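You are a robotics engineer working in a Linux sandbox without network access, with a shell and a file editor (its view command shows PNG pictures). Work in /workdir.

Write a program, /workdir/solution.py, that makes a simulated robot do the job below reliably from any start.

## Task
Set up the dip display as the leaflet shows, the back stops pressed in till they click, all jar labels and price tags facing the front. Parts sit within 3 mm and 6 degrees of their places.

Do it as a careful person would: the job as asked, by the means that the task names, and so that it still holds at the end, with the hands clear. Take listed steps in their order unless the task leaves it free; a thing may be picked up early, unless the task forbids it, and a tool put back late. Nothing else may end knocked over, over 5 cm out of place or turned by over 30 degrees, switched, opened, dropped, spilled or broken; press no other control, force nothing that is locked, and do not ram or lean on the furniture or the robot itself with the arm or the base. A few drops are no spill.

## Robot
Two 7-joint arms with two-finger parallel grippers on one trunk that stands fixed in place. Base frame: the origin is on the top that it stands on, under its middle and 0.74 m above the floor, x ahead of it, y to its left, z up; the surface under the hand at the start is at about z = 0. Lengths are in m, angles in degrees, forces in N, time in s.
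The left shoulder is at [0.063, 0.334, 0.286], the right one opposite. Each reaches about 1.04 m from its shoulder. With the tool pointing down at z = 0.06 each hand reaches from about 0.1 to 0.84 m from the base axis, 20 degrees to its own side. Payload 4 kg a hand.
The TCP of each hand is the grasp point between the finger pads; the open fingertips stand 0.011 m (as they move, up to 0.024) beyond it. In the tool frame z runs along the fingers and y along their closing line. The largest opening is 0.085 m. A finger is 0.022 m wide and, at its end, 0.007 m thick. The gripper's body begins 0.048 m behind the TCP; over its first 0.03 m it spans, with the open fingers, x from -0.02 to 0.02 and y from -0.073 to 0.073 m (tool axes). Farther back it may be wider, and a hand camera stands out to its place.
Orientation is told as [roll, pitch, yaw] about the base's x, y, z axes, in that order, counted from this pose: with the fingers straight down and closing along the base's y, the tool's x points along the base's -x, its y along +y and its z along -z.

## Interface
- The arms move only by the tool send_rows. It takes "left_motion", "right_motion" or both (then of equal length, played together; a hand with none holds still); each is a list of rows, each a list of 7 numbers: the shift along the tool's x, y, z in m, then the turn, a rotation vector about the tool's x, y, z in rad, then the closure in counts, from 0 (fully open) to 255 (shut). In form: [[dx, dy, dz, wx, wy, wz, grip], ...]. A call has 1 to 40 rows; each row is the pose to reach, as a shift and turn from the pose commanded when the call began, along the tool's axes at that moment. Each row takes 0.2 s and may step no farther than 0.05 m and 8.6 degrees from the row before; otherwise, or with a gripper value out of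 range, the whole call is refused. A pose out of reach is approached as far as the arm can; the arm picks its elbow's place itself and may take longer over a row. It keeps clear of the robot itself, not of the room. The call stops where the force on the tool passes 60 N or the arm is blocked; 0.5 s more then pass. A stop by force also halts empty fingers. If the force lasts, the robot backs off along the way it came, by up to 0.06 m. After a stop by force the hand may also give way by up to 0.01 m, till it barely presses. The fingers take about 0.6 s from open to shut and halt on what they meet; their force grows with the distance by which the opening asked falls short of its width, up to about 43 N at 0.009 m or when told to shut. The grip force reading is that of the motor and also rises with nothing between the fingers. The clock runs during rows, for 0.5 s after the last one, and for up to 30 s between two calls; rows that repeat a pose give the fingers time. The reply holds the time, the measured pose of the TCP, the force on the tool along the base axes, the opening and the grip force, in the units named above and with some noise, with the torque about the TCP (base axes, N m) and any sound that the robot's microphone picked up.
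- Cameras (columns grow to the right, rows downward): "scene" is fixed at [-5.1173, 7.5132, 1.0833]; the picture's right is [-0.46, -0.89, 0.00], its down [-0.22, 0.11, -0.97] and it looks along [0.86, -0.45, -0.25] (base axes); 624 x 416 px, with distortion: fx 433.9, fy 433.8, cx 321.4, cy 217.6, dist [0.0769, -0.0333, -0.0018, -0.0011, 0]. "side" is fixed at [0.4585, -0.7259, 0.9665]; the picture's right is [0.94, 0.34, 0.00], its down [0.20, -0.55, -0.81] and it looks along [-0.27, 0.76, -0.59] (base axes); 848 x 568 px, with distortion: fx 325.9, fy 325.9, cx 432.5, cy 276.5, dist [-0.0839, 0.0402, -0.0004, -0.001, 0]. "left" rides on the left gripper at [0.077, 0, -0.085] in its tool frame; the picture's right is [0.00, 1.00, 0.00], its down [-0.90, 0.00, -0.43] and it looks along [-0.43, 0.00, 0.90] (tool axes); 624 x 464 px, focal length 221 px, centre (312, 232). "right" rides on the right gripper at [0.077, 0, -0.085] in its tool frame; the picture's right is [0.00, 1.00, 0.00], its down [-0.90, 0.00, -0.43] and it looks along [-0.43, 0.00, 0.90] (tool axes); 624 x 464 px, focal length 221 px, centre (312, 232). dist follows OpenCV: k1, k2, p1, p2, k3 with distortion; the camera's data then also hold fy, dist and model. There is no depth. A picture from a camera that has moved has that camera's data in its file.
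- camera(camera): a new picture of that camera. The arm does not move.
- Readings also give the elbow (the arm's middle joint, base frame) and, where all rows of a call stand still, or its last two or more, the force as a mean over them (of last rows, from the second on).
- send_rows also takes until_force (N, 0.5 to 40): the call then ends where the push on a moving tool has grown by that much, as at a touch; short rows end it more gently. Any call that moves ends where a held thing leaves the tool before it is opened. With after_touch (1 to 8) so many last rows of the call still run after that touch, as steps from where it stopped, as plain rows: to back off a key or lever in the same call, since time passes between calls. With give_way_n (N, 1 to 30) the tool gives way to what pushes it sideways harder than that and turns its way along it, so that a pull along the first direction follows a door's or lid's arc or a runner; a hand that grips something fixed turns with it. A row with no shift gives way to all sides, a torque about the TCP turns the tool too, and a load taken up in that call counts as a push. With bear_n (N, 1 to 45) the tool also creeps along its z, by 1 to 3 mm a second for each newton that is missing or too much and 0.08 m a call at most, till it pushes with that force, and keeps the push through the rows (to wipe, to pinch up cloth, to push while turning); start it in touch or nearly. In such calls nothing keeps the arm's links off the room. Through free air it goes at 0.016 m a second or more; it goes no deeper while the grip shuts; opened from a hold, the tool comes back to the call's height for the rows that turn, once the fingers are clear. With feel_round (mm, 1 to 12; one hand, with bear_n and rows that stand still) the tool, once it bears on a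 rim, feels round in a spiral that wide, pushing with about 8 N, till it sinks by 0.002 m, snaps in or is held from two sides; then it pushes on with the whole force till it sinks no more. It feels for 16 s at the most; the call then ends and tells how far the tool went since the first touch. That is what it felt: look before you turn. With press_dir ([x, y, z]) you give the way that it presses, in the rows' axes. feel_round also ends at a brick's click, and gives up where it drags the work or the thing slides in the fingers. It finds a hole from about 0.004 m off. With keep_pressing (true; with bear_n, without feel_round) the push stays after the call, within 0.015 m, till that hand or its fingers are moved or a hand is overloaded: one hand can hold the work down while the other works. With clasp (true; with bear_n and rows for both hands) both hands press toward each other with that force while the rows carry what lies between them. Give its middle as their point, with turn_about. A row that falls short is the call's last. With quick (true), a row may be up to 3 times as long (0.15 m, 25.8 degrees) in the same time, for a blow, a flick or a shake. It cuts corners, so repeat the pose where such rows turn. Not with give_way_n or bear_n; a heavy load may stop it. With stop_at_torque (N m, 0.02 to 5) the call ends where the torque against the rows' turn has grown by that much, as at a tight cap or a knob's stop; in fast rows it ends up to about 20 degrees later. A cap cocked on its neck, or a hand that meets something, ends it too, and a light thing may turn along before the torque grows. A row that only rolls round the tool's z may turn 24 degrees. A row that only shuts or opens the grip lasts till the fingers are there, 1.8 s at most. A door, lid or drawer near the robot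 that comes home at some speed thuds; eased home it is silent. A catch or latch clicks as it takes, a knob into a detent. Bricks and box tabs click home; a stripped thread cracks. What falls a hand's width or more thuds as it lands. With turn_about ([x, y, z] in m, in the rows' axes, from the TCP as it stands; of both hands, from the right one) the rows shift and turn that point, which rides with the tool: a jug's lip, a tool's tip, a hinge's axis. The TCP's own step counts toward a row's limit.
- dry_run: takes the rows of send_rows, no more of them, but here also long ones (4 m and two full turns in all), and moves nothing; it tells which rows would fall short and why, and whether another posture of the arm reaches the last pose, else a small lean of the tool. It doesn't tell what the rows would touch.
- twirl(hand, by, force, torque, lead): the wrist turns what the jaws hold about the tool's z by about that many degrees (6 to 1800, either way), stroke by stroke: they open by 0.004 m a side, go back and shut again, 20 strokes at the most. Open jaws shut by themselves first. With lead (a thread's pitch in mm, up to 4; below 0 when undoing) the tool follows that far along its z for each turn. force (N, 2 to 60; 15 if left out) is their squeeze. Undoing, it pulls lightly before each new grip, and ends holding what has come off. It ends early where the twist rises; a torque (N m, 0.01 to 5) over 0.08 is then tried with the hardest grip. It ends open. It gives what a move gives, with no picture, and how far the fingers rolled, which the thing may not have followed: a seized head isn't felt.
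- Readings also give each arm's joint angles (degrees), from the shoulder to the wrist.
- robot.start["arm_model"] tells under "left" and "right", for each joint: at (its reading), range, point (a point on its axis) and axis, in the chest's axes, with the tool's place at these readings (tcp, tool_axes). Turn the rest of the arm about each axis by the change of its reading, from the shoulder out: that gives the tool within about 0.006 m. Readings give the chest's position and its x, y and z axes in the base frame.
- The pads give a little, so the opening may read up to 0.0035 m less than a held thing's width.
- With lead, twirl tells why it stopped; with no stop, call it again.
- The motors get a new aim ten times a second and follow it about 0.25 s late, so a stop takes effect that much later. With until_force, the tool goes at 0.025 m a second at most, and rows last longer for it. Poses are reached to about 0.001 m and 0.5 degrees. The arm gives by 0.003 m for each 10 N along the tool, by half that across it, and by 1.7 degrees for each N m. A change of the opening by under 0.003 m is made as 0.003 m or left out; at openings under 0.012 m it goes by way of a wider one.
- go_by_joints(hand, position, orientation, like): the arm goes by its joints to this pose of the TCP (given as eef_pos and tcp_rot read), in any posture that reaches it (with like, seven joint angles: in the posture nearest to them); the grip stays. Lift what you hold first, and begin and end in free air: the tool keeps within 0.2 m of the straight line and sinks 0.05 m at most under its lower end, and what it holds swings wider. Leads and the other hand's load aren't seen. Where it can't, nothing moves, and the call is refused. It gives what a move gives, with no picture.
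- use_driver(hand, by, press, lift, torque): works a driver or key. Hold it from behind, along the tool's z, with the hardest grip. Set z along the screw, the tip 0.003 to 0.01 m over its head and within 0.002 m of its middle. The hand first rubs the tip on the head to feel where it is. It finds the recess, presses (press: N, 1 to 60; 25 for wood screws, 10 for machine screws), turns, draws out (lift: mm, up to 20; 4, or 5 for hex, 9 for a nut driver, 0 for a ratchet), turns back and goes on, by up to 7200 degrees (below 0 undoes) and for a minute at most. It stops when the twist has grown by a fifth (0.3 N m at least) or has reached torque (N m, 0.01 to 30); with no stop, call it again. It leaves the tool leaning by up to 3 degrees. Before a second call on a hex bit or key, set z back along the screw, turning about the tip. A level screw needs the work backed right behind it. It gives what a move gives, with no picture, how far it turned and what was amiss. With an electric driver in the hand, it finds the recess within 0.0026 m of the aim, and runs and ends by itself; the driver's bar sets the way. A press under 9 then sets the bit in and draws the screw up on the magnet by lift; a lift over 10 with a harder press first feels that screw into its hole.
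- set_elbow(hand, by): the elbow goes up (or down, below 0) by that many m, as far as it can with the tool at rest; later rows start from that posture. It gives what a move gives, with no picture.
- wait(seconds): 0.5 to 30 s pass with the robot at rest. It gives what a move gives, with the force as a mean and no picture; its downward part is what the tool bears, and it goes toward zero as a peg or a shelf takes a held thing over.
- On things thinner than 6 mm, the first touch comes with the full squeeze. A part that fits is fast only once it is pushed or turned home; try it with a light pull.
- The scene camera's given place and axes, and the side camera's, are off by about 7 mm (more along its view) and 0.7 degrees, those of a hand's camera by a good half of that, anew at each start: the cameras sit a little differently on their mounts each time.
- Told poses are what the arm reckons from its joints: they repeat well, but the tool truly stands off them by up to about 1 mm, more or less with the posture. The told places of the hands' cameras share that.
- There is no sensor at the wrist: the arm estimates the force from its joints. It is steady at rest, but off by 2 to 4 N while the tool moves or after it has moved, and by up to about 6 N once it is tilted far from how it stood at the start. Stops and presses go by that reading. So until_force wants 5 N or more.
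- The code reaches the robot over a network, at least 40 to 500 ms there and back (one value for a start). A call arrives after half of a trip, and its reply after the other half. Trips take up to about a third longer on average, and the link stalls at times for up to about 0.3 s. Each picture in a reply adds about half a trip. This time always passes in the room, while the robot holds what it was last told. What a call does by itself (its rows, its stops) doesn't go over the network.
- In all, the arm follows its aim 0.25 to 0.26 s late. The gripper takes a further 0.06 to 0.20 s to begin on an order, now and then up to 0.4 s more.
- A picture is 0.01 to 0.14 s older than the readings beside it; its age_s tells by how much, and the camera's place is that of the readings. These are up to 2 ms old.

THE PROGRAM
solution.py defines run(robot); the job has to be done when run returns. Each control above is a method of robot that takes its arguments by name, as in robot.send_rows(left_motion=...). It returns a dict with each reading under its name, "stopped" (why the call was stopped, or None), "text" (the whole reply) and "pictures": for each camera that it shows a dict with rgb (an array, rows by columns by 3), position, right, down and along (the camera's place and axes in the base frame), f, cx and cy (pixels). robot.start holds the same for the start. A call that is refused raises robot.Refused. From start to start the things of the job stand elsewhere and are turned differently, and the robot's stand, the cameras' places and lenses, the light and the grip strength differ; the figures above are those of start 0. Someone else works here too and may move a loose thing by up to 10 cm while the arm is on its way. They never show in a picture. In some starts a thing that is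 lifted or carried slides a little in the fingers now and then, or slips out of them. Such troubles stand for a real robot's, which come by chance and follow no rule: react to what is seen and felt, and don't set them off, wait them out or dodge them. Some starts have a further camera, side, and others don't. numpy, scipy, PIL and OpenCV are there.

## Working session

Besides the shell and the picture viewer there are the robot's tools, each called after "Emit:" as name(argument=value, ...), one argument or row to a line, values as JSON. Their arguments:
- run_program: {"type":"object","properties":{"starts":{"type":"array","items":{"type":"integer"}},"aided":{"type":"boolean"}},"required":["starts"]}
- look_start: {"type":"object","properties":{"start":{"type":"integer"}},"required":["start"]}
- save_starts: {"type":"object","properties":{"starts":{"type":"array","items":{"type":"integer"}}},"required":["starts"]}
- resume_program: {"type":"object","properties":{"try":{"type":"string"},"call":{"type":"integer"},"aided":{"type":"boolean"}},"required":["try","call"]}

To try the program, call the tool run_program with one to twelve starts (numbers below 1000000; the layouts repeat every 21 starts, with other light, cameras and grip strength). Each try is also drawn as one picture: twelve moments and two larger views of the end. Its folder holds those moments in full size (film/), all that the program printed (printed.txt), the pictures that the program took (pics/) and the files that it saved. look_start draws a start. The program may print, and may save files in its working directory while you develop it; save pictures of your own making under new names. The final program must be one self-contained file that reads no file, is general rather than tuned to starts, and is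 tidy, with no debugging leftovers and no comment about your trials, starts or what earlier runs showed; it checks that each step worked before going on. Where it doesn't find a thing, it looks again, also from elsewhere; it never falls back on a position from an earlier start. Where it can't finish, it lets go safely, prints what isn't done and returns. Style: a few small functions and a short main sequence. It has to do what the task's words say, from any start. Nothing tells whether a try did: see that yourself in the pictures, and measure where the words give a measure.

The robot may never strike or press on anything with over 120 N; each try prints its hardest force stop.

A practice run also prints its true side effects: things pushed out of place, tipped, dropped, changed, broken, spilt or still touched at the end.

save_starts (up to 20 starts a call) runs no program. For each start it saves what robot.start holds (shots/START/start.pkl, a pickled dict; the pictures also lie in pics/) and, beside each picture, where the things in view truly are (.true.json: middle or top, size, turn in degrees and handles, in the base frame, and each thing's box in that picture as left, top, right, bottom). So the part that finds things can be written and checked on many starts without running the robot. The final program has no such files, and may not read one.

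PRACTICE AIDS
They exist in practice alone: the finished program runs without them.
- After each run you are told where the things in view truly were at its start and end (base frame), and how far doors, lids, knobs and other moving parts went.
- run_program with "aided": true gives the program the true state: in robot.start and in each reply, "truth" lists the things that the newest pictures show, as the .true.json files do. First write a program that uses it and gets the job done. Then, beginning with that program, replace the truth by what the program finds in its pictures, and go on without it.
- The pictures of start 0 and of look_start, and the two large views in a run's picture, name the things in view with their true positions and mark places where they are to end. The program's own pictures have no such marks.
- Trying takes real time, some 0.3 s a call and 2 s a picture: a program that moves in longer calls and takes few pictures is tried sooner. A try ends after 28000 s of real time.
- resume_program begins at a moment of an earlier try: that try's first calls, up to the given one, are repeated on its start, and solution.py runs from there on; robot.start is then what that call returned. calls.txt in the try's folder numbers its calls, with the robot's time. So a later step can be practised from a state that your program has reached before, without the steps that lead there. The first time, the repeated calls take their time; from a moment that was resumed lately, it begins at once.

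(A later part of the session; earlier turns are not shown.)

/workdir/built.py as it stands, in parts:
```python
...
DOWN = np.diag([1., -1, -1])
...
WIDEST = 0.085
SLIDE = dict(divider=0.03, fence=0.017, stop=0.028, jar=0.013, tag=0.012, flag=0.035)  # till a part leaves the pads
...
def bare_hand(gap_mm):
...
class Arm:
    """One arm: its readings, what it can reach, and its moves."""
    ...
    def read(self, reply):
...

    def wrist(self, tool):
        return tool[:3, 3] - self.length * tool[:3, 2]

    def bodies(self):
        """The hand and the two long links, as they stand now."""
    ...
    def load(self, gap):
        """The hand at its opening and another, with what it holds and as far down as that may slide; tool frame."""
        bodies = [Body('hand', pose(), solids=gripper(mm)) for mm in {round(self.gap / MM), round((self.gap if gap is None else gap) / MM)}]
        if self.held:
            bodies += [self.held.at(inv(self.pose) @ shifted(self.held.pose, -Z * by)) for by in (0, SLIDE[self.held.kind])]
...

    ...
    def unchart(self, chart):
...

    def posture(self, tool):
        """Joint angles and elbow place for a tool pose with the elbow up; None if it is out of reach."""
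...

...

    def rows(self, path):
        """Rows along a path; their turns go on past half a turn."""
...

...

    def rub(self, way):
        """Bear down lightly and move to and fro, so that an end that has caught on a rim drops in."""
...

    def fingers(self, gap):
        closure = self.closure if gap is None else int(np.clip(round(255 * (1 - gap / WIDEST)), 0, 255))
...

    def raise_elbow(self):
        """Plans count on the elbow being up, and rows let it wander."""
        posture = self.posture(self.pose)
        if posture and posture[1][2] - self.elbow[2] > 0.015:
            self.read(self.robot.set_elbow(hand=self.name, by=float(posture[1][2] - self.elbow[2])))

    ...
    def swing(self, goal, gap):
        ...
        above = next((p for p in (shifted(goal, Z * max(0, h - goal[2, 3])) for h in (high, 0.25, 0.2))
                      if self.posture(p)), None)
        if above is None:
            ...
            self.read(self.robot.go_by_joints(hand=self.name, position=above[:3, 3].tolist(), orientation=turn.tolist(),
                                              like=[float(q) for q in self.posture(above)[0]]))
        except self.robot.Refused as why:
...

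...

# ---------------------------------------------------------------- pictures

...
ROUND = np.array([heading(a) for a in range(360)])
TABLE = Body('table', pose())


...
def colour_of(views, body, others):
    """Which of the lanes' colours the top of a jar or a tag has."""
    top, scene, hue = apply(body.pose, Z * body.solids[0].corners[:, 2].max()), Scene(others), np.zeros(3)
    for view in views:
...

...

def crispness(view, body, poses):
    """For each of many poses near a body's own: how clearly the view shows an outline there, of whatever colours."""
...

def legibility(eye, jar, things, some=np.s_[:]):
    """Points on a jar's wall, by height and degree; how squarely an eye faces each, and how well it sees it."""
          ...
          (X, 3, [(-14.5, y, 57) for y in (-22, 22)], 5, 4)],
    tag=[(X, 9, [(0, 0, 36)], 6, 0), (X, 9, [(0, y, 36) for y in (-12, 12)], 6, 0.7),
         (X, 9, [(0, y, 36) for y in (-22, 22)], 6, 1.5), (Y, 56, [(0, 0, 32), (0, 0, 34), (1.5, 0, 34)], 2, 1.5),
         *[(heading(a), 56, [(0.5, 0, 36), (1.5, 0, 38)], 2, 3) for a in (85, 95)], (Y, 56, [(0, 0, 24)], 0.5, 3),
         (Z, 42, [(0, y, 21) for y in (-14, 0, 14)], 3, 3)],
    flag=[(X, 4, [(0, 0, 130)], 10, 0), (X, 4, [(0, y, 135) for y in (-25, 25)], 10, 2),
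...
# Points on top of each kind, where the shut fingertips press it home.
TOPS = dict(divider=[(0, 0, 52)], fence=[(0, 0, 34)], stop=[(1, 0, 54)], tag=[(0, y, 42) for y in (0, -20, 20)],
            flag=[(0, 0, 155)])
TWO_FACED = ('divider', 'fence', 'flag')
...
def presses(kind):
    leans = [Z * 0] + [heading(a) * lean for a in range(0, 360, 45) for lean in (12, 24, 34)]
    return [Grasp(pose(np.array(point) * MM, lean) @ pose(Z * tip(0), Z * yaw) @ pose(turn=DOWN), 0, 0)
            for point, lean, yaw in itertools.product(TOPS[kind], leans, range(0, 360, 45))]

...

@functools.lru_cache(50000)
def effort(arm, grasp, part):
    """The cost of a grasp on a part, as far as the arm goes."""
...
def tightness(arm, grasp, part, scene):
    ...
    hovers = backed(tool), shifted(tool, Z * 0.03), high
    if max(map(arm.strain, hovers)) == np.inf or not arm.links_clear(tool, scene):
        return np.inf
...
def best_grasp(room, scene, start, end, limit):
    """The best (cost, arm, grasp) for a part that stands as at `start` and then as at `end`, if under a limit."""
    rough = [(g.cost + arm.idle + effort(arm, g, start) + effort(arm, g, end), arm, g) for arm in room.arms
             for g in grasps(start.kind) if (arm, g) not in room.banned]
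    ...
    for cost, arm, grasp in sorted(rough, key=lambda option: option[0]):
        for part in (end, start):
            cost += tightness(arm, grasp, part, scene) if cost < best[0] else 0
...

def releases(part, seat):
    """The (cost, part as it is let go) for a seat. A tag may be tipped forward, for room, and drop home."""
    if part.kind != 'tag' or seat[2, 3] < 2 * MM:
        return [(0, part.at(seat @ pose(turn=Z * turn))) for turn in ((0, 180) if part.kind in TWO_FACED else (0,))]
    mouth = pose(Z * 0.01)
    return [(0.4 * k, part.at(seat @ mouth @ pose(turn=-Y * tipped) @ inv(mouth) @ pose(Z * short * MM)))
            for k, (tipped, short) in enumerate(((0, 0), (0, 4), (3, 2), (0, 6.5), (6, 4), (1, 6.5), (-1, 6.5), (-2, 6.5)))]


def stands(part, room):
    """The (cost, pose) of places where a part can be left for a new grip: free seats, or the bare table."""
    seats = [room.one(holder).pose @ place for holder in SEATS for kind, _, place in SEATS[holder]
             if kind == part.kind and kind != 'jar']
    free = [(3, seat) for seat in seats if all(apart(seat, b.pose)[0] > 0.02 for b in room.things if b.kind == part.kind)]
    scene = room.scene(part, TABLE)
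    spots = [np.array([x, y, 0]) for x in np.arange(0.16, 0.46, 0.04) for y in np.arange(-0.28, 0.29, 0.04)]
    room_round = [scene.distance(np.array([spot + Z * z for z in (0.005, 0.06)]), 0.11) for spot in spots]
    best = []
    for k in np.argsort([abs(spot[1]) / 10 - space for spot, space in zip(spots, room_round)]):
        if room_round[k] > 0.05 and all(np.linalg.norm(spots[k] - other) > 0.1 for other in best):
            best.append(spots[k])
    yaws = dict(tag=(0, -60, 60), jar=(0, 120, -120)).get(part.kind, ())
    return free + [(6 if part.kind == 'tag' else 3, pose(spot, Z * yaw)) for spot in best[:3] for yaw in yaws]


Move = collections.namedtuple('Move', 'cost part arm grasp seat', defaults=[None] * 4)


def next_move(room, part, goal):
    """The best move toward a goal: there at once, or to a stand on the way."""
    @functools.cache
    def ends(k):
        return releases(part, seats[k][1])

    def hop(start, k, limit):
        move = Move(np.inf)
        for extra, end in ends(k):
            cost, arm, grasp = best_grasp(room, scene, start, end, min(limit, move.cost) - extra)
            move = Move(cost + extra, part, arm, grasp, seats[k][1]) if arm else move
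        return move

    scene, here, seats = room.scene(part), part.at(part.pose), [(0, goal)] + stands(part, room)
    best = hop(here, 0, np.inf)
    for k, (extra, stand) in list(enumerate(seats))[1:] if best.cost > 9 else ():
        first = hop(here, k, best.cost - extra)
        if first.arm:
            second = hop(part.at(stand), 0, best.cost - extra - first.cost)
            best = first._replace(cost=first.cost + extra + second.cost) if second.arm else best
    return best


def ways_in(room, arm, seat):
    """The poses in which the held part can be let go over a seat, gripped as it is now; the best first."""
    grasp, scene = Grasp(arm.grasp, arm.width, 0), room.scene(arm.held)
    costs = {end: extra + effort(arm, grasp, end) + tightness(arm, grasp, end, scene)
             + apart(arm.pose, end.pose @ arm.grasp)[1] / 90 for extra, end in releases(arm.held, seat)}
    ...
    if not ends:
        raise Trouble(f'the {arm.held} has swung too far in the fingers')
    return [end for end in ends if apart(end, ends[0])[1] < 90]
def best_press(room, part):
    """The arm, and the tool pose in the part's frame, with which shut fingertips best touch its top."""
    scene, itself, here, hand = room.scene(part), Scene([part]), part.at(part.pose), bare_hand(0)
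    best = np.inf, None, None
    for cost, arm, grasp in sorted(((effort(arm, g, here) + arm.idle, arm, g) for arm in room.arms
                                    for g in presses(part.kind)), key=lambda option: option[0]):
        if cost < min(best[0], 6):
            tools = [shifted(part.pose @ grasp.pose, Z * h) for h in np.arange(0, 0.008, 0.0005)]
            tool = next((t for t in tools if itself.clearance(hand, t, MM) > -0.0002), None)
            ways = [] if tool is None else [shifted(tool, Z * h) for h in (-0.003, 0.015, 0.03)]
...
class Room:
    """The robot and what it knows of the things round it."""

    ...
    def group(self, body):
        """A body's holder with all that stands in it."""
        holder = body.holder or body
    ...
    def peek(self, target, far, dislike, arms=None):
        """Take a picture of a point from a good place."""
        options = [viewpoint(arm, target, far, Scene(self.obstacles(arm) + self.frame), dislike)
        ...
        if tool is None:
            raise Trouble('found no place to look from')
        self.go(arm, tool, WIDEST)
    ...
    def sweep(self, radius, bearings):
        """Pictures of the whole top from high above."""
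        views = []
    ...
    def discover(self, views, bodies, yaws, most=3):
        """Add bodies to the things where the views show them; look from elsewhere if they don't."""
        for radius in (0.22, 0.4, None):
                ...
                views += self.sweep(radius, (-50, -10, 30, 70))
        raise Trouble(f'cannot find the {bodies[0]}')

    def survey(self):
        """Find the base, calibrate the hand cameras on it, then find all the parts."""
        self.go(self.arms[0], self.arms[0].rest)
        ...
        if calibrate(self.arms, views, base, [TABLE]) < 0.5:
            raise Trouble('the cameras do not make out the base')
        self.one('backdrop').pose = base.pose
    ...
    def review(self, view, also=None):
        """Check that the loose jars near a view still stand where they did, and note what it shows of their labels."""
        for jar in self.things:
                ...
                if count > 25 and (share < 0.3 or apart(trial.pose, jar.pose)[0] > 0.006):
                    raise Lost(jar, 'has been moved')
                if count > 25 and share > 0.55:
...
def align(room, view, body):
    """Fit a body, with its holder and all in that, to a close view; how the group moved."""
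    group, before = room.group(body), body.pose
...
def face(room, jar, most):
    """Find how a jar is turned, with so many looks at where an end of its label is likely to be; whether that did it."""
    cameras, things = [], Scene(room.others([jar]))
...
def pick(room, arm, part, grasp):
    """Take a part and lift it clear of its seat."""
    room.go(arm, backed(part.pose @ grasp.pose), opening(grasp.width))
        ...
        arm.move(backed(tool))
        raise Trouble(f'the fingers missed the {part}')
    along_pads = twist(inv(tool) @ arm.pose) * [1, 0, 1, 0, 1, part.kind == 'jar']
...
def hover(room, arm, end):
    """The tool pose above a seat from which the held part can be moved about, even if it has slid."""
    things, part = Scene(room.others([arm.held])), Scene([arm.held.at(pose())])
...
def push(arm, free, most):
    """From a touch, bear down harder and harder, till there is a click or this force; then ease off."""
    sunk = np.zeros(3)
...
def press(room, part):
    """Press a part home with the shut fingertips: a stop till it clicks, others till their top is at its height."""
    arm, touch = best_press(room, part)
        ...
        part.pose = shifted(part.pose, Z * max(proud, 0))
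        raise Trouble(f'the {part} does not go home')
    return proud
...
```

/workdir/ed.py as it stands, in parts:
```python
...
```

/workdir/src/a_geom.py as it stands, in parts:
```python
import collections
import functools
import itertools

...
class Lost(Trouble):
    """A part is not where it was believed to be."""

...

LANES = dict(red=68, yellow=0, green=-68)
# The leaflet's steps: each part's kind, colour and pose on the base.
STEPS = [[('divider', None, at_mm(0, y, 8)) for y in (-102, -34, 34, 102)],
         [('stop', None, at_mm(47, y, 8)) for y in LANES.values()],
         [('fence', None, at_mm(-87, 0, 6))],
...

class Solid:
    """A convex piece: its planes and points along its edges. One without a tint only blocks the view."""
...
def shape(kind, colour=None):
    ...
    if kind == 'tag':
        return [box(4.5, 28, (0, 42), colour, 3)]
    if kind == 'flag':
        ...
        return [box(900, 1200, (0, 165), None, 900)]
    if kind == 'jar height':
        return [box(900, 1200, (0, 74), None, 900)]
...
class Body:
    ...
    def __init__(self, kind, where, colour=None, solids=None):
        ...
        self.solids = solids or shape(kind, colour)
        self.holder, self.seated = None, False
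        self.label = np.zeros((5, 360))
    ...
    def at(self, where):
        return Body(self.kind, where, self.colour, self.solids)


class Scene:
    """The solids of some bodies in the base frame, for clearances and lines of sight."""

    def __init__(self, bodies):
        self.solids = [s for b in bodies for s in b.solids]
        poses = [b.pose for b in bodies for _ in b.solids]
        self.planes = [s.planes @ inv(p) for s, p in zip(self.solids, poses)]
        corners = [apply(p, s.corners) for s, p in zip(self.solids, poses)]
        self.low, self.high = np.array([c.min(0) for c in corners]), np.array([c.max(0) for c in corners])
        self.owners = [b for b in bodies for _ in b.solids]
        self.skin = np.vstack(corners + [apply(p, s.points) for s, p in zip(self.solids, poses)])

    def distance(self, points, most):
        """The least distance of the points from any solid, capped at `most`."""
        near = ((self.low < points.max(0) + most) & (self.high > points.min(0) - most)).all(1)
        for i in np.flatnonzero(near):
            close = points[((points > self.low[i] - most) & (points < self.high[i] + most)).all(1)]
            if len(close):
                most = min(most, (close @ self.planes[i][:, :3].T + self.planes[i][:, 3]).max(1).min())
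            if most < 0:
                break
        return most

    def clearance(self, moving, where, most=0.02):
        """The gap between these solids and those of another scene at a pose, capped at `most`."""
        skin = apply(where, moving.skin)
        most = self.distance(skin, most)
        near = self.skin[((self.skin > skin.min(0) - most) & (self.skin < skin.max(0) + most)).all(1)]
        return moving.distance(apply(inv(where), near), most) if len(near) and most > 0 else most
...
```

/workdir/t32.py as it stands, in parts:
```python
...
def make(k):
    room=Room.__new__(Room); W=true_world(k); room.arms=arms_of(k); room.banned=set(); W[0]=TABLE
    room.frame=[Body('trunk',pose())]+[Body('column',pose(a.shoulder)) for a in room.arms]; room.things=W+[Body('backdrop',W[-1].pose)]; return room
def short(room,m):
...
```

View /workdir/m1.png

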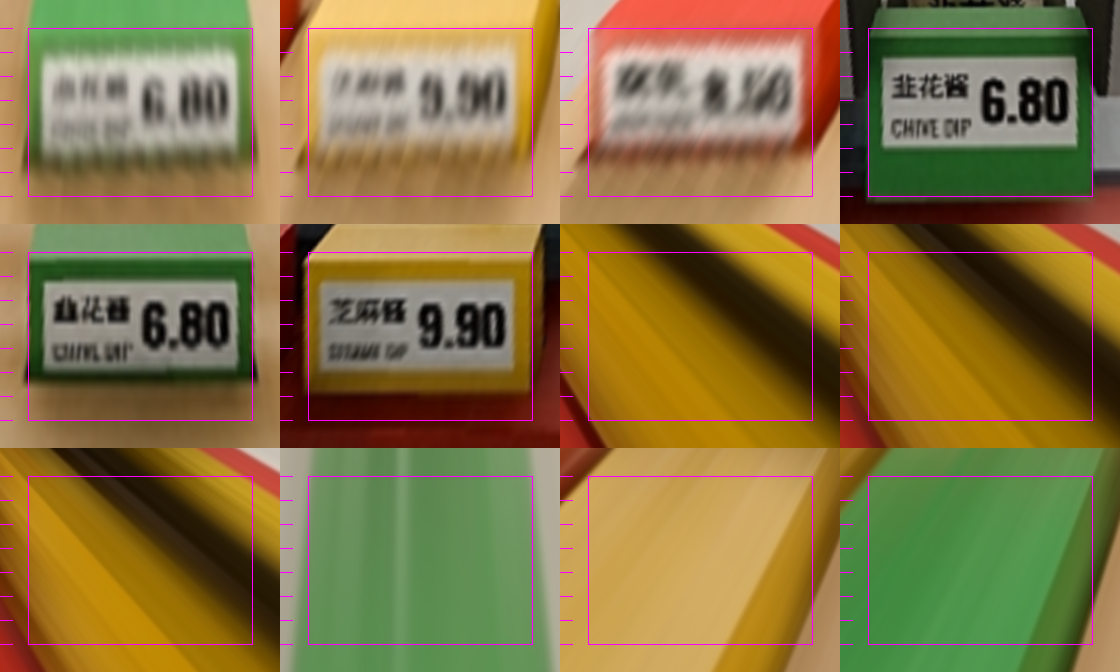

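```bash
cd /workdir && grep -h "has been moved" runs/*/log.txt | sort | uniq -c | head -5; cp -r src src_bak2 && cat > e1.py <<'EOF'
from ed import sub, cut
A,B,C,D,E,F=('src/'+n+'.py' for n in 'a_geom b_arm c_see d_plan e_room f_work'.split())
# ---- geometry
cut(A,"\n\nLANES = dict(red=68","class Solid:","LANES = dict(red=68, yellow=0, green=-68)\n\n\n")
sub(A,"import collections\n","import collections\nimport contextlib\n",
"        return [box(4.5, 28, (0, 42), colour, 3)]","        return [box(4.5, 28, (0, 42), colour, 3), box((-4.6, -4.5), 24.5, (14, 36), 'white', 3)]",
"        self.holder, self.seated = None, False","        self.holder = self.seat = None",
'''        return Body(self.kind, where, self.colour, self.solids)
''','''        return Body(self.kind, where, self.colour, self.solids)

    @property
    def upright(self):
        return self.pose[2, 2] > 0.9

    @property
    def middle(self):
        return apply(self.pose, self.solids[0].corners.mean(0))

    def rests(self):
        """The ways in which it can stand or lie on a level top, about the origin; upright first."""
        turns = (Z * 0, Y * 90, X * 180) + (() if self.kind == 'jar' else (-Y * 90, X * 90, -X * 90))
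        scenes = [Scene([self.at(pose(turn=turn))]) for turn in turns]
        return [pose(-(s.low.min(0) + s.high.max(0) * [1, 1, 0]) * [0.5, 0.5, 1], turn) for s, turn in zip(scenes, turns)]


TABLE = Body('table', pose())
# The leaflet's steps: the parts as they are to sit on the base.
STEPS = [[Body('divider', at_mm(0, y, 8)) for y in (-102, -34, 34, 102)],
         [Body('stop', at_mm(47, y, 8)) for y in LANES.values()],
         [Body('fence', at_mm(-87, 0, 6))],
         [Body('jar', at_mm(1.5, y, 20), colour) for colour, y in LANES.items()],
         [Body('jar', at_mm(-55.5, y, 20), colour) for colour, y in LANES.items()],
         [Body('tag', at_mm(-114, y, 5), colour) for colour, y in LANES.items()],
         [Body('flag', at_mm(80, 0, 5))]]
SEATS = dict(base=sum(STEPS, []),
             rack=[Body('divider', at_mm(0, y, 8)) for y in (-72, -36, 0, 36)] + [Body('fence', at_mm(0, 72, 6, 90))],
             board=[Body('stop', at_mm(30, y, 6)) for y in (85, 10, -65)] + [Body('flag', at_mm(30, -115, 5, 90))]
             + [Body('tag', at_mm(-35, y, 5), colour) for colour, y in zip(LANES, (85, 10, -65))])
''')
# ---- arm
cut(B,"    def posture(self, tool):","    def rows(self, path):",'''    def posture(self, tools):
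        """Joint angles for one tool pose or many, with the elbow up; nan where it is too near or too far."""
        out = self.wrist(tools) - self.shoulder
        far = np.linalg.norm(out, axis=-1)
        far = np.where((far > 0.25) & (far < 0.72), far, np.nan)
        bend = np.arccos((far ** 2 - self.upper ** 2 - self.fore ** 2) / (2 * self.upper * self.fore))
        lift = np.arccos((far ** 2 + self.upper ** 2 - self.fore ** 2) / (2 * self.upper * far))
        bearing, tilt = np.arctan2(out[..., 1], out[..., 0]), np.arccos(out[..., 2] / far) - lift
        forearm = Rotation.from_euler('zy', -np.stack([bearing, np.nan_to_num(tilt + bend)], -1)).as_matrix()
        hand = forearm @ tools[..., :3, :3]
        roll, spin = np.arctan2(hand[..., 1, 2], hand[..., 0, 2]), np.arctan2(-hand[..., 2, 1], hand[..., 2, 0])
        flex = np.arccos(hand[..., 2, 2].clip(-1, 1))
        return np.degrees([self.sense * bearing, tilt, 0 * far, bend, -self.sense * roll, flex, -self.sense * spin])

    def elbow_for(self, tool):
        bearing, tilt = self.posture(tool)[:2]
        return self.shoulder + self.upper * apply(pose(turn=Z * self.sense * bearing), heading(90 - tilt)[[0, 2, 1]])

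    def strain(self, tools):
        """How awkward tool poses are: about 0 if easy, inf if out of reach."""
        joints = self.posture(tools)
        bend, roll, flex, spin = np.abs(joints[3:])
        yaw = np.degrees(np.arctan2(tools[..., 1, 0] + tools[..., 0, 1], tools[..., 0, 0] - tools[..., 1, 1]))
        wound = np.abs((yaw - self.sense * joints[0] + 180) % 360 - 180)
        over = np.array([(bend - 125) / 18.7, (42 - bend) / 20, (flex - 95) / 17, (30 - flex) / 30, (roll - 60) / 60,
                         (spin - 125) / 42, (wound - 125) / 42]).clip(0)
        return np.where(over.max(0) <= 1, (over ** 2).sum(0) + (80 - bend).clip(0) / 100, np.inf)

    def links_clear(self, tool, scene):
        """Whether the elbow and the forearm keep off the scene."""
        return scene.distance(np.linspace(np.nan_to_num(self.elbow_for(tool), nan=1), self.wrist(tool), 8), 0.07) > 0.06

''')
sub(B,'''    def wrist(self, tool):
        return tool[:3, 3] - self.length * tool[:3, 2]''','''    def wrist(self, tools):
        return tools[..., :3, 3] - self.length * tools[..., :3, 2]''',
'''        posture = self.posture(self.pose)
        if posture and posture[1][2] - self.elbow[2] > 0.015:
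            self.read(self.robot.set_elbow(hand=self.name, by=float(posture[1][2] - self.elbow[2])))''',
'''        sag = self.elbow_for(self.pose)[2] - self.elbow[2]
        if sag > 0.015:
            self.read(self.robot.set_elbow(hand=self.name, by=float(sag)))''',
"                      if self.posture(p)), None)","                      if np.isfinite(self.posture(p)).all()), None)",
"like=[float(q) for q in self.posture(above)[0]]","like=self.posture(above).tolist()",
'''        bodies = [Body('hand', pose(), solids=gripper(mm)) for mm in {round(self.gap / MM), round((self.gap if gap is None else gap) / MM)}]
''','''        bodies = [Body('hand', pose(), solids=gripper(round(g / MM))) for g in {self.gap, gap} - {None}]
''')
cut(B,"    def rub(self, way):","    def fingers(self, gap):",'''    def feel(self, reach):
        """Bear down lightly and feel round for a slot, this many mm wide; whether the held part is in one."""
        reply = self.send([self.pose] * 3, bear_n=9, feel_round=reach, press_dir=(-self.pose[2, :3]).tolist())
        return 'it sank' in (reply['stopped'] or '')

''')
# ---- seeing
sub(C,"TABLE = Body('table', pose())\n","")
cut(C,"def crispness(view, body, poses):","def legibility(","")
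sub(C,"    top, scene, hue = apply(body.pose, Z * body.solids[0].corners[:, 2].max()), Scene(others), np.zeros(3)",
"    top, scene, hue = apply(body.pose, Z * (body.solids[0].corners[:, 2].max() - 0.002)), Scene(others), np.zeros(3)")
# ---- planning
sub(D,"(Y, 56, [(0, 0, 24)], 0.5, 3),","(Y, 56, [(x, 0, 26) for x in (-2.5, 2.5)], 0.5, 4),",
"(Z, 42, [(0, y, 21) for y in (-14, 0, 14)], 3, 3)],","(Z, 42, [(x, 0, 21) for x in (-2.5, 2.5)], 0.5, 4)],",
"    tag=[(X, 9, [(0, 0, 36)], 6, 0), (X, 9, [(0, y, 36) for y in (-12, 12)], 6, 0.7),",
"    tag=[(X, 9, [(0, 0, 28)], 9, 0), (X, 9, [(0, 0, 36)], 6, 0.5), (X, 9, [(0, y, 36) for y in (-12, 12)], 6, 1),")
cut(D,"@functools.lru_cache(50000)\ndef effort","@functools.lru_cache(50000)\ndef tightness",'''def effort(arm, tools):
    """The cost of tool poses, as far as the arm goes."""
    lean = np.degrees(np.arccos((-tools[..., 2, 2]).clip(-1, 1)))
    return np.where(lean > 72, np.inf, (lean / 25) ** 2 + 2 * arm.strain(tools))


''')
sub(D,"    if max(map(arm.strain, hovers)) == np.inf or","    if arm.strain(np.array(hovers)).max() == np.inf or")
cut(D,"    rough = [(g.cost + arm.idle + effort(arm, g, start)","        for part in (end, start):",'''    options, rough = grasps(start.kind), []
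    poses = np.array([g.pose for g in options])
    for arm in room.arms:
        costs = [g.cost + arm.idle for g in options] + effort(arm, start.pose @ poses) + effort(arm, end.pose @ poses)
        rough += [(costs[k], arm, options[k]) for k in np.flatnonzero(costs < limit) if (arm, options[k]) not in room.banned]
    best = limit, None, None
    for cost, arm, grasp in sorted(rough, key=lambda option: option[0]):
''')
cut(D,"def releases(part, seat):","    mouth = pose(Z * 0.01)",'''def releases(part, seat):
    """The (cost, part as it is let go) for a seat. A tag may be tipped forward in its slot, for room, and drop home."""
    if part.kind in TWO_FACED:
        return [(0, part.at(seat)), (4, part.at(seat @ pose(turn=Z * 180)))]
    if part.kind != 'tag' or seat[2, 3] < 2 * MM or not part.at(seat).upright:
        return [(0, part.at(seat))]
''')
cut(D,"def stands(part, room):","Move = collections",'''def stands(part, room):
    """The (cost, pose) of places where a part can be left for a new grip: free seats, or the bare table."""
    seats = [(3, seat) for seat in room.free_seats(part) if part.kind != 'jar']
    if part.kind not in ('jar', 'tag'):
        return seats
    if part.upright:
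        yaws = (0, -60, 60) if part.kind == 'tag' else (0, 120, -120)
        return seats + [(6, pose(spot, Z * yaw)) for spot in room.free_spots(part) for yaw in yaws]
    rests = [rest for rest in part.rests() if rest[2, 2] > part.pose[2, 2] + 0.5]
    return [(-20 * rest[2, 2], pose(spot, Z * yaw) @ rest) for rest in rests for spot in room.free_spots(part)
            for yaw in range(0, 360, 30)]


''')
cut(D,"def next_move(room, part, goal):","def ways_in(",'''def next_move(room, part, goal):
    """The best move toward a goal: there at once, or to a stand on the way. A fallen jar or tag is first set up."""
    def hop(start, k, limit):
        move = Move(np.inf)
        for extra, end in ends[k]:
            cost, arm, grasp = best_grasp(room, scene, start, end, min(limit, move.cost) - extra)
            move = Move(cost + extra, part, arm, grasp, seats[k][1]) if arm else move
        return move

    scene, here, seats = room.scene(part), part.at(part.pose), [(0, goal)] + stands(part, room)
    ends, fallen = [releases(part, seat) for _, seat in seats], part.kind in ('jar', 'tag') and not part.upright
    best = Move(np.inf) if fallen else hop(here, 0, np.inf)
    for k, (extra, stand) in list(enumerate(seats))[1:] if best.cost > 9 else ():
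        first = hop(here, k, best.cost - extra)
        if first.arm:
            cost = first.cost + extra + (0 if fallen else hop(part.at(stand), 0, best.cost - extra - first.cost).cost)
            best = first._replace(cost=cost) if cost < best.cost else best
    return best


''')
sub(D,"    costs = {end: extra + effort(arm, grasp, end) + tightness","    costs = {end: extra + effort(arm, end.pose @ arm.grasp) + tightness",
"        raise Trouble(f'the {arm.held} has swung too far in the fingers')","        raise Trouble(f'there is no room to set down the {arm.held}')",
'''    scene, itself, here, hand = room.scene(part), Scene([part]), part.at(part.pose), bare_hand(0)
    best = np.inf, None, None
    for cost, arm, grasp in sorted(((effort(arm, g, here) + arm.idle, arm, g) for arm in room.arms
                                    for g in presses(part.kind)), key=lambda option: option[0]):
        if cost < min(best[0], 6):
            tools = [shifted(part.pose @ grasp.pose, Z * h) for h in np.arange(0, 0.008, 0.0005)]
''','''    scene, itself, hand, tops = room.scene(part), Scene([part]), bare_hand(0), part.pose @ presses(part.kind)
    options = [(cost + arm.idle, arm, top) for arm in room.arms for cost, top in zip(effort(arm, tops), tops)]
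    best = np.inf, None, None
    for cost, arm, top in sorted(options, key=lambda option: option[0]):
        if cost < min(best[0], 6):
            tools = [shifted(top, Z * h) for h in np.arange(0, 0.008, 0.0005)]
''',
'''    return [Grasp(pose(np.array(point) * MM, lean) @ pose(Z * tip(0), Z * yaw) @ pose(turn=DOWN), 0, 0)
            for point, lean, yaw in itertools.product(TOPS[kind], leans, range(0, 360, 45))]''',
'''    return np.array([pose(np.array(point) * MM, lean) @ pose(Z * tip(0), Z * yaw) @ pose(turn=DOWN)
                     for point, lean, yaw in itertools.product(TOPS[kind], leans, range(0, 360, 45))])''',
''' for y in (0, -20, 20)],
            flag=[(0, 0, 155)])''',''' for y in (0, -20, 20)])''')
EOF
python e1.py && cat > src/e_room.py <<'EOF'


# ---------------------------------------------------------------- the room

TOP = (0, -0.8), (0.56, 0.8)
YAWS = range(-48, 49, 6)


def from_above(target, earlier=(), slant=0):
    """Rates a camera pose: it should see a point at this slant from above, and not as the earlier views did."""
    return lambda camera: (abs(angle(camera[:3, 3] - target, Z) - slant) / 15
                           - min((angle(camera[:3, 3] - target, v.pose[:3, 3] - target) for v in earlier), default=0) / 15)


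class Room:
    """The robot and what it knows of the things round it."""

    def __init__(self, robot):
        self.robot, self.arms = robot, [Arm(robot, name) for name in ('left', 'right')]
        self.frame = [Body('trunk', pose())] + [Body('column', pose(arm.shoulder)) for arm in self.arms]
        self.things = [TABLE, Body('backdrop', pose(X * 0.24))]
        self.banned, self.searching = set(), True

    def one(self, kind):
        return next(b for b in self.things if b.kind == kind)

    def others(self, bodies):
        return [b for b in self.things if b not in bodies]

    def group(self, body):
        """A body's holder with all that stands in it."""
        holder = body.holder or body
        return [holder] + [b for b in self.things if b.holder is holder]

    def scene(self, *without):
        return Scene(self.others(without) + self.frame)

    def other(self, arm):
        return self.arms[1 - self.arms.index(arm)]

    def holder_at(self, seat):
        return next((b for b in self.things if b.kind in SEATS and Scene([b]).distance(seat[None, :3, 3], 0.01) < MM), None)

    def free_seats(self, part):
        seats = [self.one(holder).pose @ seat.pose for holder in SEATS for seat in SEATS[holder] if seat.kind == part.kind]
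        return [seat for seat in seats if all(apart(seat, b.pose)[0] > 0.02 for b in self.things if b.kind == part.kind)]

    def free_spots(self, part):
        """A few places on the table with much room round them."""
        scene, spots, best = self.scene(part, TABLE), grid_over((0.16, -0.44), (0.44, 0.44), 0.04).reshape(-1, 3), []
        spaces = np.array([scene.distance(np.array([spot + Z * z for z in (0.005, 0.06)]), 0.11) for spot in spots])
        for k in np.argsort(np.abs(spots[:, 1]) / 10 - spaces):
            if spaces[k] > 0.05 and all(np.linalg.norm(spots[k] - other) > 0.1 for other in best):
                best.append(spots[k])
        return best[:3]

    def obstacles(self, arm):
        """What a hand keeps clear of on its way. Loose jars, and all that is still sought, may stand anywhere."""
        return self.others([arm.held]) + [Body('unknown' if self.searching else 'jar height', pose())]

    def go(self, arm, tool, gap=None):
        """Bring a hand to a pose and opening, with the other hand out of the way."""
        other = self.other(arm)
        for mover, *goal in [(other, other.rest, WIDEST)] * (not other.idle) + [(arm, tool, gap)]:
            mover.travel(*goal, Scene(self.obstacles(mover)), Scene(self.frame + self.other(mover).bodies()))

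    def look(self, arm):
        picture = self.robot.camera(camera=arm.name)['pictures'][arm.name]
        return View(picture, arm, self.frame + arm.bodies()[:1] + self.other(arm).bodies())

    def peek(self, target, far, dislike, arms=None):
        """Take a picture of a point from a good place."""
        options = [viewpoint(arm, target, far, Scene(self.obstacles(arm) + self.frame), dislike)
                   for arm in arms or self.arms]
        _, arm, tool = min(options, key=lambda o: o[0] + o[1].idle)
        if tool is None:
            raise Trouble('found no place to look from')
        self.go(arm, tool, WIDEST)
        return self.look(arm)

    def sweep(self, radius, bearings):
        """Pictures of the whole top from high above."""
        views = []
        for arm, bearing in itertools.product(self.arms, bearings):
            self.go(arm, arm.unchart([bearing * np.sign(arm.shoulder[1]), radius, 0.38, 0, 0, 0]), WIDEST)
            views.append(self.look(arm))
        return views

    def places(self, views, bodies, yaws, region=TOP, ground=TABLE):
        """Copies of bodies given about their origin at the few free places where the views best seem to show them."""
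        taken = self.scene()
        trials = ([b.at(where @ b.pose) for b in bodies] for _, where in search(views, bodies, *region, yaws, ground))
        return itertools.islice((t for t in trials if taken.distance(np.array([b.middle for b in t]), 0.01) > 0.002 and (
            not t[0].colour or t[0].colour == colour_of(views, t[0], self.things))), 4)

    def discover(self, views, bodies, yaws, most=3):
        """Add bodies to the things where the views show them; look from elsewhere if they don't."""
        for radius in (0.22, 0.4, None):
            best = 0.4, None
            for trial in self.places(views, bodies, yaws):
                clearest = sorted(views, key=lambda v: -clarity(v, trial, self.things))[:most]
                share, count = fit(clearest, trial, self.things, spreads((8, 8, 0), (0, 0, 4)), (7, 4, 2, 2))
                best = max(best, (share * count / (count + 20), trial), key=lambda option: option[0])
                if best[0] > 0.6:
                    break
            if found := best[1]:
                for part in found[1:]:
                    part.holder = found[0]
                self.things += found
                return found[0]
            if radius:
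                views += self.sweep(radius, (-50, -10, 30, 70))
        raise Trouble(f'cannot find the {bodies[0]}')

    def survey(self):
        """Find the base, calibrate the hand cameras on it, then find all the parts."""
        self.go(self.arms[0], self.arms[0].rest)
        views = self.sweep(0.3, (65, 15, -35))
        for arm in self.arms:
            white_balance(arm, [v for v in views if v.arm is arm])
        base = self.discover(views, [Body('base', pose())], YAWS, most=1)
        self.one('backdrop').pose = base.pose
        for arm in self.arms[::-1]:
            own = []
            for _ in range(4):
                own.append(self.peek(base.pose[:3, 3], 0.28, lambda camera: angle(camera[:3, 3] - base.pose[:3, 3], Z) / 20
                                     - min((apart(camera, v.pose)[1] for v in own), default=0) / 15, [arm]))
            views += own
        if calibrate(self.arms, views, base, [TABLE]) < 0.5:
            raise Trouble('the cameras do not make out the base')
        self.one('backdrop').pose = base.pose
        for holder in ('rack', 'board'):
            self.discover(views, [Body(holder, pose())] + SEATS[holder], YAWS)
        for colour in list(LANES) * 2:
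            self.discover(views, [Body('jar', pose(), colour)], [0])
        self.searching = False

    def review(self, view, also=None):
        """Check that the loose jars near a view still stand where they did, and note what it shows of their labels."""
        for jar in self.things:
            if jar.kind == 'jar' and (jar is also or not jar.holder) and apart(view.pose, jar.pose)[0] < 0.36:
                trial, others = jar.at(jar.pose), self.others([jar])
                share, count = fit([view], [trial], others, spreads((3, 3, 0), 0), (7, 4, 2))
                if count > 25 and (share < 0.3 or apart(trial.pose, jar.pose)[0] > 0.006):
                    raise Lost(jar, 'has been moved')
                if count > 25 and share > 0.55:
                    jar.label += label_profile(view, trial, others)
EOF
cat > src/e_rsearch.py <<'EOF'

    def resting(self, views, part, region):
        """The (match, part) for the likeliest way in which a part has come to rest in a region."""
        trials = [part.at(seat) for seat in self.free_seats(part)]
        for ground, rest in itertools.product([b for b in self.things if b is TABLE or b.kind in SEATS], part.rests()):
            top, under = Z * ground.solids[0].corners[:, 2].max(), Scene([ground])
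            yaws = [0] if part.kind == 'jar' and abs(rest[2, 2]) > 0.9 else range(0, 360, 15)
            if (under.low.min(0)[:2] < region[1]).all() and (under.high.max(0)[:2] > region[0]).all():
                found = self.places(views, [part.at(shifted(rest, top))], yaws, region, ground.at(pose()))
                trials += [t for t, in found if under.distance(t.middle[None] * [1, 1, 0] + top, 0.04) < 0.03][:2]
        best = 0, 0, None
        for trial in trials:
            for spread in (spreads((6, 6, 0), (0, 0, 6)), spreads((3, 3, 4), (8, 8, 3))):
                share, count = fit(views, [trial], self.things, spread, (7, 4, 2, 2), pose(trial.middle))
                if count * (share - 0.4) > best[0] * 1.1 and abs(Scene(self.things).clearance(Scene([trial]), pose())) < 0.004:
                    best = count * (share - 0.4), share * count / (count + 20), trial.at(trial.pose)
        return best[1:]

    def refind(self, thing):
        """Look for a thing from several sides round the place where it was last, then everywhere."""
        group = self.group(thing) if thing.kind in SEATS else [thing]
        self.things, self.searching = self.others(group), True
        spot = thing.middle * [1, 1, 0]
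        views = [self.peek(spot, 0.3, from_above(spot))]
        if thing.kind in SEATS:
            self.discover(views, [b.at(inv(thing.pose) @ b.pose) for b in group], YAWS)
        else:
            for radius in (0.3, 0.22, 0.4, None):
                region = TOP if len(views) > 1 else (spot[:2] - 0.14, spot[:2] + 0.14)
                match, found = self.resting(views, thing, region)
                if found and not (match > 0.65 and found.kind == 'jar' and found.upright):
                    close = []
                    for _ in range(3):
                        close.append(self.peek(found.middle, 0.26, from_above(found.middle, close, 30)))
                    views += close
                    match, found = self.resting(close, thing, (found.middle[:2] - 0.06, found.middle[:2] + 0.06))
                if match > 0.45:
                    break
                if not radius:
                    raise Trouble(f'cannot find the {thing}')
                views += self.sweep(radius, (-35, 15, 65))
            self.things.append(found)
        self.searching = False
EOF
cat > src/f_work.py <<'EOF'


# ---------------------------------------------------------------- handling parts

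SUNK = dict(divider=0.012, stop=0.012, fence=0.014, tag=0.01, flag=0.015)  # below the rim of the slot


def align(room, view, body):
    """Fit a body, with its holder and all in that, to a close view; how the group moved."""
    group, before = room.group(body), body.pose
    turn = 0, 0, 0 if body.kind == 'jar' and body.upright else 2
    if group[0].kind in SEATS:
        level = pose(group[0].pose[:3, 3] * [1, 1, 0], Z * yaw_of(group[0].pose)) @ inv(group[0].pose)
        turn = 0.12, 0.12, 0.7
        for member in group:
            member.pose = level @ member.pose
    share, count = fit([view], group, room.others(group), spreads((2, 2, 0.5), turn), (7, 4, 2, 2), pose(group[0].middle))
    if group[0].kind != 'base' and count > 20 and share < 0.3:
        raise Lost(group[0], 'is not where it was')
    return body.pose @ inv(before)


def measure(room, view, part):
    """Where a view shows a part near its believed pose: a copy of it there."""
    seen = part.at(part.pose)
    spread = spreads((3, 3, 0), 0) if part.kind == 'jar' else spreads((1, 1, 4), (2, 2, 0.5))
    share, count = fit([view], [seen], room.others([part]), spread, (9, 6, 3, 2), pose(part.middle))
    if count > 20 and share < 0.35:
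        raise Lost(part, 'is not where it should be')
    return seen


def face(room, jar, most):
    """Find how a jar is turned, with so many looks at where an end of its label is likely to be; whether that did it."""
    cameras, things = [], Scene(room.others([jar]))
    while (odds := read_label(jar))[5:-4].sum() > 0.001:
        if len(cameras) == most:
            return False
        ends = (np.roll(odds, 180 - LABEL) + np.roll(odds, 180 + LABEL)).reshape(-1, 5).sum(1)

        def dislike(camera):
            weight = legibility(camera[:3, 3], jar, things, np.s_[::3, 2::5])[2].mean(0)
            return (5 * any(apart(camera, c)[0] < 0.05 for c in cameras)
                    - 12 * ends @ (weight / (weight + jar.label[3, 2::5] + 0.3)))

        view = room.peek(jar.pose[:3, 3] + Z * 0.03, 0.24, dislike)
        cameras.append(view.pose)
        room.review(view, jar)
    return True


def pick(room, arm, part, grasp):
    """Take a part and lift it clear of its seat."""
    room.go(arm, backed(part.pose @ grasp.pose), opening(grasp.width))
    view = room.look(arm)
    room.review(view)
    align(room, view, part)
    measure(room, view, part)
    tool = part.pose @ grasp.pose
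    arm.move(backed(tool, 0.025))
    if arm.probe(tool, 10) < 0.003:
        arm.settle(tool)
        arm.fingers(0)
    if abs(arm.gap - grasp.width) > 0.004:
        arm.fingers(opening(grasp.width))
        arm.move(backed(tool))
        raise Trouble(f'the fingers missed the {part}')
    along_pads = twist(inv(tool) @ arm.pose) * [1, 0, 1, 0, 1, part.kind == 'jar']
    arm.held, arm.grasp, arm.width = part, inv(part.pose) @ tool @ untwist(along_pads), grasp.width
    part.holder = None
    arm.move(shifted(tool, Z * 0.025), 0.007)


def hover(room, arm, end):
    """The tool pose above a seat from which the held part can be moved about, even if it has slid."""
    things, part = Scene(room.others([arm.held])), Scene([arm.held.at(pose())])
    rise = next((h for h in np.arange(0.015, 0.09, 0.005) if things.clearance(part, shifted(end, Z * h)) > 0.006), 0.09)
    tool = end @ arm.grasp
    return shifted(tool, Z * (rise + SLIDE[arm.held.kind]) - 0.012 * tool[:3, 2] * [1, 1, 0])


def over(arm, tool):
    """A tool pose moved to the height at which the hand is."""
    return shifted(tool, Z * (arm.pose[2, 3] - tool[2, 3]))


def insert(arm, tool, short):
    """Lower the held part into a slot, to end this much short of its floor; feel round for it from the rim."""
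    kind = arm.held.kind
    arm.probe(shifted(tool, -Z * (0 if short > MM else 0.012)), 12)
    for reach in (5, 10, None):
        if arm.pose[2, 3] - tool[2, 3] < max(0.0015, SUNK[kind] / 2 - short) or reach and arm.feel(reach):
            return arm.settle(over(arm, tool)) if kind == 'flag' else None
        arm.nudge(Z * 0.003)
        arm.settle(over(arm, tool))
        arm.probe(tool, 12)
    arm.move(shifted(arm.pose, Z * 0.02))
    raise Trouble(f'the {arm.held} does not go in')


def stand(arm, tool):
    """Set the held part on a top, again and again till it is on its spot, for no slot guides it."""
    aim = tool
    for _ in range(4):
        arm.probe(shifted(aim, -Z * 0.012), 10)
        off = (arm.pose - tool)[:3, 3]
        if off[2] > SLIDE[arm.held.kind] + 0.004:
            raise Trouble(f'something is in the way of the {arm.held}')
        if np.hypot(*off[:2]) < 0.0006 or arm.held.kind != 'jar':
            break
        aim = over(arm, tool)
        arm.move(shifted(aim, Z * 0.003))


def let_go(arm):
    part, arm.held = arm.held, None
    arm.fingers(opening(arm.width))
    arm.move(backed(arm.pose), 0.015)
    return part


def put(room, arm, seat):
    """Set the held part into a seat, or on the table, and let it go."""
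    part, holder = arm.held, room.holder_at(seat)
    room.go(arm, hover(room, arm, ways_in(room, arm, seat)[0]))
    if holder:
        seat = align(room, room.look(arm), holder) @ seat
    for end in ways_in(room, arm, seat):
        tool = end @ arm.grasp
        if arm.can_follow([over(arm, tool), shifted(tool, Z * 0.005), tool]):
            break
    else:
        raise Trouble(f'the hand cannot lower the {part}')
    arm.settle(over(arm, tool))
    arm.clicked = False
    if holder and part.kind in SUNK:
        insert(arm, tool, apart(end, seat)[0])
    else:
        stand(arm, tool)
    part.pose, part.holder = min((seat, end), key=lambda p: apart(p, end)[1] > 90), holder
    let_go(arm)


def set_aside(room, arm):
    """Leave the held part on the bare table, however it hangs in the fingers."""
    tools = [shifted(arm.pose, spot + Z * 0.12 - arm.held.middle) for spot in room.free_spots(arm.held)]
    with contextlib.suppress(Trouble):
        room.go(arm, min(tools, key=arm.strain, default=arm.pose))
        arm.probe(shifted(arm.pose, -Z * arm.held.middle[2]), 8)
    return let_go(arm)


def push(arm, free, most):
    """From a touch, bear down harder and harder, till there is a click or this force; then ease off."""
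    sunk = np.zeros(3)
    while not arm.clicked and np.linalg.norm(arm.force) < most and sunk[2] > -0.06:
        force = arm.force - free
        step = np.r_[force[:2] * 0.0002, -0.005 if force[2] < 30 else -0.002]
        sunk += step
        if arm.nudge(step)['stopped']:
            return
    arm.nudge(-sunk)


def press(room, part):
    """Press a part home with the shut fingertips: a stop till it clicks, others till their top is at its height."""
    arm, touch = best_press(room, part)
    room.go(arm, shifted(part.pose @ touch, Z * 0.03), 0)
    align(room, room.look(arm), part)
    tool = part.pose @ touch
    arm.settle(shifted(tool, Z * 0.015))
    free, arm.clicked = arm.force, False
    arm.probe(shifted(tool, -Z * 0.012), 10)
    if arm.pose[2, 3] - tool[2, 3] > (-0.004 if part.kind == 'stop' else 0.002):
        push(arm, free, 53 if part.kind == 'stop' else 20)
    proud = arm.pose[2, 3] - tool[2, 3]
    arm.nudge(Z * 0.002)
    arm.move(shifted(tool, Z * 0.03))
    if proud < -0.004:
        raise Lost(part, 'is not in its slot')
    if part.kind == 'stop' and not arm.clicked or proud > 0.003:
        part.pose = shifted(part.pose, Z * max(proud, 0))
        raise Trouble(f'the {part} does not go home')


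def inspect(room, view, part):
    """Check in a view that a part sits where it was set on the base; if not, note where it is."""
    seen = measure(room, view, part)
    off = (seen.pose - part.pose)[:3, 3]
    if np.hypot(*off[:2]) > 0.002 if part.kind == 'jar' else off[2] > 0.005:
        part.pose, part.seat = seen.pose, None
        raise Trouble(f'the {part} is {np.linalg.norm(off) / MM:.0f} mm out of place')
    return off


def check_label(room, jar):
    """Check that a jar's label faces the way that it was meant to."""
    before = jar.pose
    jar.label = np.zeros_like(jar.label)
    jar.label[4] = -(((np.arange(360) + 180) % 360 - 180) / 6) ** 2 / 2
    face(room, jar, 2)
    turn = apart(before, jar.pose)[1]
    if turn > 3.5:
        raise Trouble(f'the label of the {jar} is turned by {turn:.0f} degrees')
    jar.pose = before
    return turn


# ---------------------------------------------------------------- the job

def plan(room, seat, goal):
    """The next move that brings a spare part of the right kind toward a seat."""
    parts = sorted((b for b in room.things if str(b) == str(seat) and not b.seat),
                   key=lambda b: apart(b.pose, goal)[0] + (not b.upright))
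    if seat.kind == 'jar' or apart(parts[0].pose, goal)[0] < 0.02:
        parts = parts[:1]
    if seat.kind == 'jar' and parts[0].upright and not parts[0].holder and not face(room, parts[0], 8):
        raise Trouble(f'cannot make out the label of the {seat}')
    move = min((next_move(room, part, goal) for part in parts), key=lambda m: m.cost)
    if not move.part:
        room.banned.clear()
        raise Trouble(f'no hand can bring the {seat} to its place')
    return move


def carry(room, part, arm, grasp, place):
    """Pick and put. If that fails, the grip isn't tried again and the part goes back to its holder."""
    origin, holder = part.pose, part.holder
    try:
        pick(room, arm, part, grasp)
        put(room, arm, place)
    except Lost:
        raise
    except Trouble:
        room.banned |= {(arm, g) for g in grasps(part.kind) if g.width == grasp.width and apart(g.pose, grasp.pose)[1] < 12}
        if arm.held and holder:
            put(room, arm, origin)
        raise


def fill(room, seat):
    """Move a part to a seat on the base and make sure that it sits there, or move it to a stand on the way."""
    goal = room.one('base').pose @ seat.pose
    _, part, arm, grasp, place = plan(room, seat, goal)
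    carry(room, part, arm, grasp, place)
    if place is not goal:
        return None if part.holder else room.refind(part)
    if part.kind == 'jar':
        view = room.look(arm)
        align(room, view, part)
        inspect(room, view, part)
        check_label(room, part)
    elif part.kind in TOPS and not (part.kind == 'stop' and arm.clicked):
        press(room, part)
    part.seat = seat
    room.banned.clear()


def check(room):
    """Look at the display from above: all that was set must still be in its place."""
    base = room.one('base')
    view = room.peek(base.middle, 0.3, from_above(base.middle))
    align(room, view, base)
    for part in room.group(base)[1:]:
        inspect(room, view, part)


def empty(room, seats):
    return [seat for seat in seats if not any(b.seat is seat for b in room.things)]


def complete(room, steps):
    """Fill the seats of these steps in their order, the one nearest to a shoulder first, and mend any mishap."""
    mishaps, base = collections.Counter(), room.one('base').pose

    def rank(seat):
        return mishaps[seat] // 2 + min(np.hypot(*((base @ seat.pose)[:3, 3] - arm.shoulder)[:2]) for arm in room.arms)

    for _ in range(40):
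        seat = next((min(seats, key=rank) for step in steps if (seats := empty(room, step))), None)
        try:
            if not seat:
                return check(room)
            fill(room, seat)
        except Trouble as why:
            print('Mishap:', why)
            mishaps[seat] += 1
            if mishaps[seat] > 8:
                break
            lost = [set_aside(room, arm) for arm in room.arms if arm.held]
            for part in lost + [why.part] * isinstance(why, Lost):
                room.refind(part)
    raise Trouble('too many mishaps')


def run(robot):
    room = Room(robot)
    try:
        room.survey()
        for count in range(1, len(STEPS) + 1):
            complete(room, STEPS[:count])
    except (Trouble, robot.Refused) as why:
        print(f'Stopped: {why}. Not done:', ', '.join(map(str, empty(room, SEATS['base']))))
    with contextlib.suppress(Trouble, robot.Refused):
        for arm in sorted(room.arms, key=lambda a: not a.held):
            if arm.held:
                set_aside(room, arm)
        room.go(room.arms[0], room.arms[0].rest, WIDEST)
EOF
grep -n "unknown\|seated" tail_log.py dev.py mkres.py t32.py | cut -c1-170; cat t32.py
```

```text
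      2  !! pick: Lost the green jar has been moved
      1  !! pick: Lost the red jar has been moved
      2 the green jar has been moved
      1 the red jar has been moved
tail_log.py:57:        things=[(b.kind,b.colour,b.pose,room.things.index(b.holder) if b.holder else None,b.seated) for b in room.things]),_L); _L.flush()
dev.py:91:    for b,(_,_,_,h,s) in zip(W,d['things']): b.holder=None if h is None else W[h]; b.seated=s
dev.py:109:    sv=[n for n in ns if L[n]['who'] in ('sweep','peek') and any(k=='unknown' for k,*_ in L[n]['things'])]
mkres.py:12:    for b,(_,_,_,h,s) in zip(W,_ST['things']): b.holder=None if h is None else W[h]; b.seated=bool(s or h is not None and W[h].kind=='base')
mkres.py:19:    if not any(b.seated and b.kind==kind and apart(b.pose,goal)[0]<0.01 for b in room.things): _install(room,kind,colour,place)
t32.py:14:            goal=base@place; parts=[b for b in room.things if (b.kind,b.colour)==(kind,colour) and not b.seated]
t32.py:23:            part.pose=goal; part.seated=True
# offline plan of a whole job with the true layout
from dev import *
import time
def make(k):
    room=Room.__new__(Room); W=true_world(k); room.arms=arms_of(k); room.banned=set(); W[0]=TABLE
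    room.frame=[Body('trunk',pose())]+[Body('column',pose(a.shoulder)) for a in room.arms]; room.things=W+[Body('backdrop',W[-1].pose)]; return room
def short(room,m):
    a=m.arm; a.held,a.grasp,a.width=m.part,m.grasp.pose,m.grasp.width; e=ways_in(room,a,m.seat)[0]; a.held=None; return apart(e,m.seat)[0]*1000
if __name__=='__main__':
  for k in map(int,sys.argv[2:]):
    room=make(k); base=room.one('base').pose; o=[]; t0=time.process_time()
    for i,step in enumerate(STEPS):
        for kind,colour,place in sorted(step, key=lambda s: min(np.hypot(*((base @ s[2])[:3, 3] - a.shoulder)[:2]) for a in room.arms)):
            goal=base@place; parts=[b for b in room.things if (b.kind,b.colour)==(kind,colour) and not b.seated]
            part=min(parts,key=lambda b:apart(b.pose,goal)[0])
            for _ in range(3) if str(i) in sys.argv[1] else ():
                m=min((next_move(room,p,goal) for p in (parts if kind!='jar' else [part])),key=lambda m:m.cost)
                if not m.arm: o.append(f'{kind} FAIL'); break
                g=m.grasp; part=m.part; parts=[part]
                o.append('%s%s %.1f %s w%d l%.0f s%.0f%s'%(kind[:3],(colour or ' ')[0].upper().strip(),m.cost,m.arm.name[0],g.width*1000,angle(g.pose[:3,2],-Z),short(room,m),'' if m.seat is goal else ' ->%s'%(m.seat[:3,3]*1000).round()))
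                part.pose=m.seat
                if m.seat is goal: break
            part.pose=goal; part.seated=True
            if str(i) in sys.argv[1] and kind!='jar':
                try: a,T=best_press(room,part); o.append('P %s %s l%.0f y%.0f g%.1f'%(a.name[0],(T[:3,3]*1000).round(),angle(T[:3,2],-Z),yaw_of(T),1000*room.scene(part).clearance(bare_hand(0),shifted(part.pose@T,-Z*.003))))
                except Trouble as e: o.append(str(e))
    print(k,'(%.0fs)'%(time.process_time()-t0),' | '.join(o),flush=True)
```

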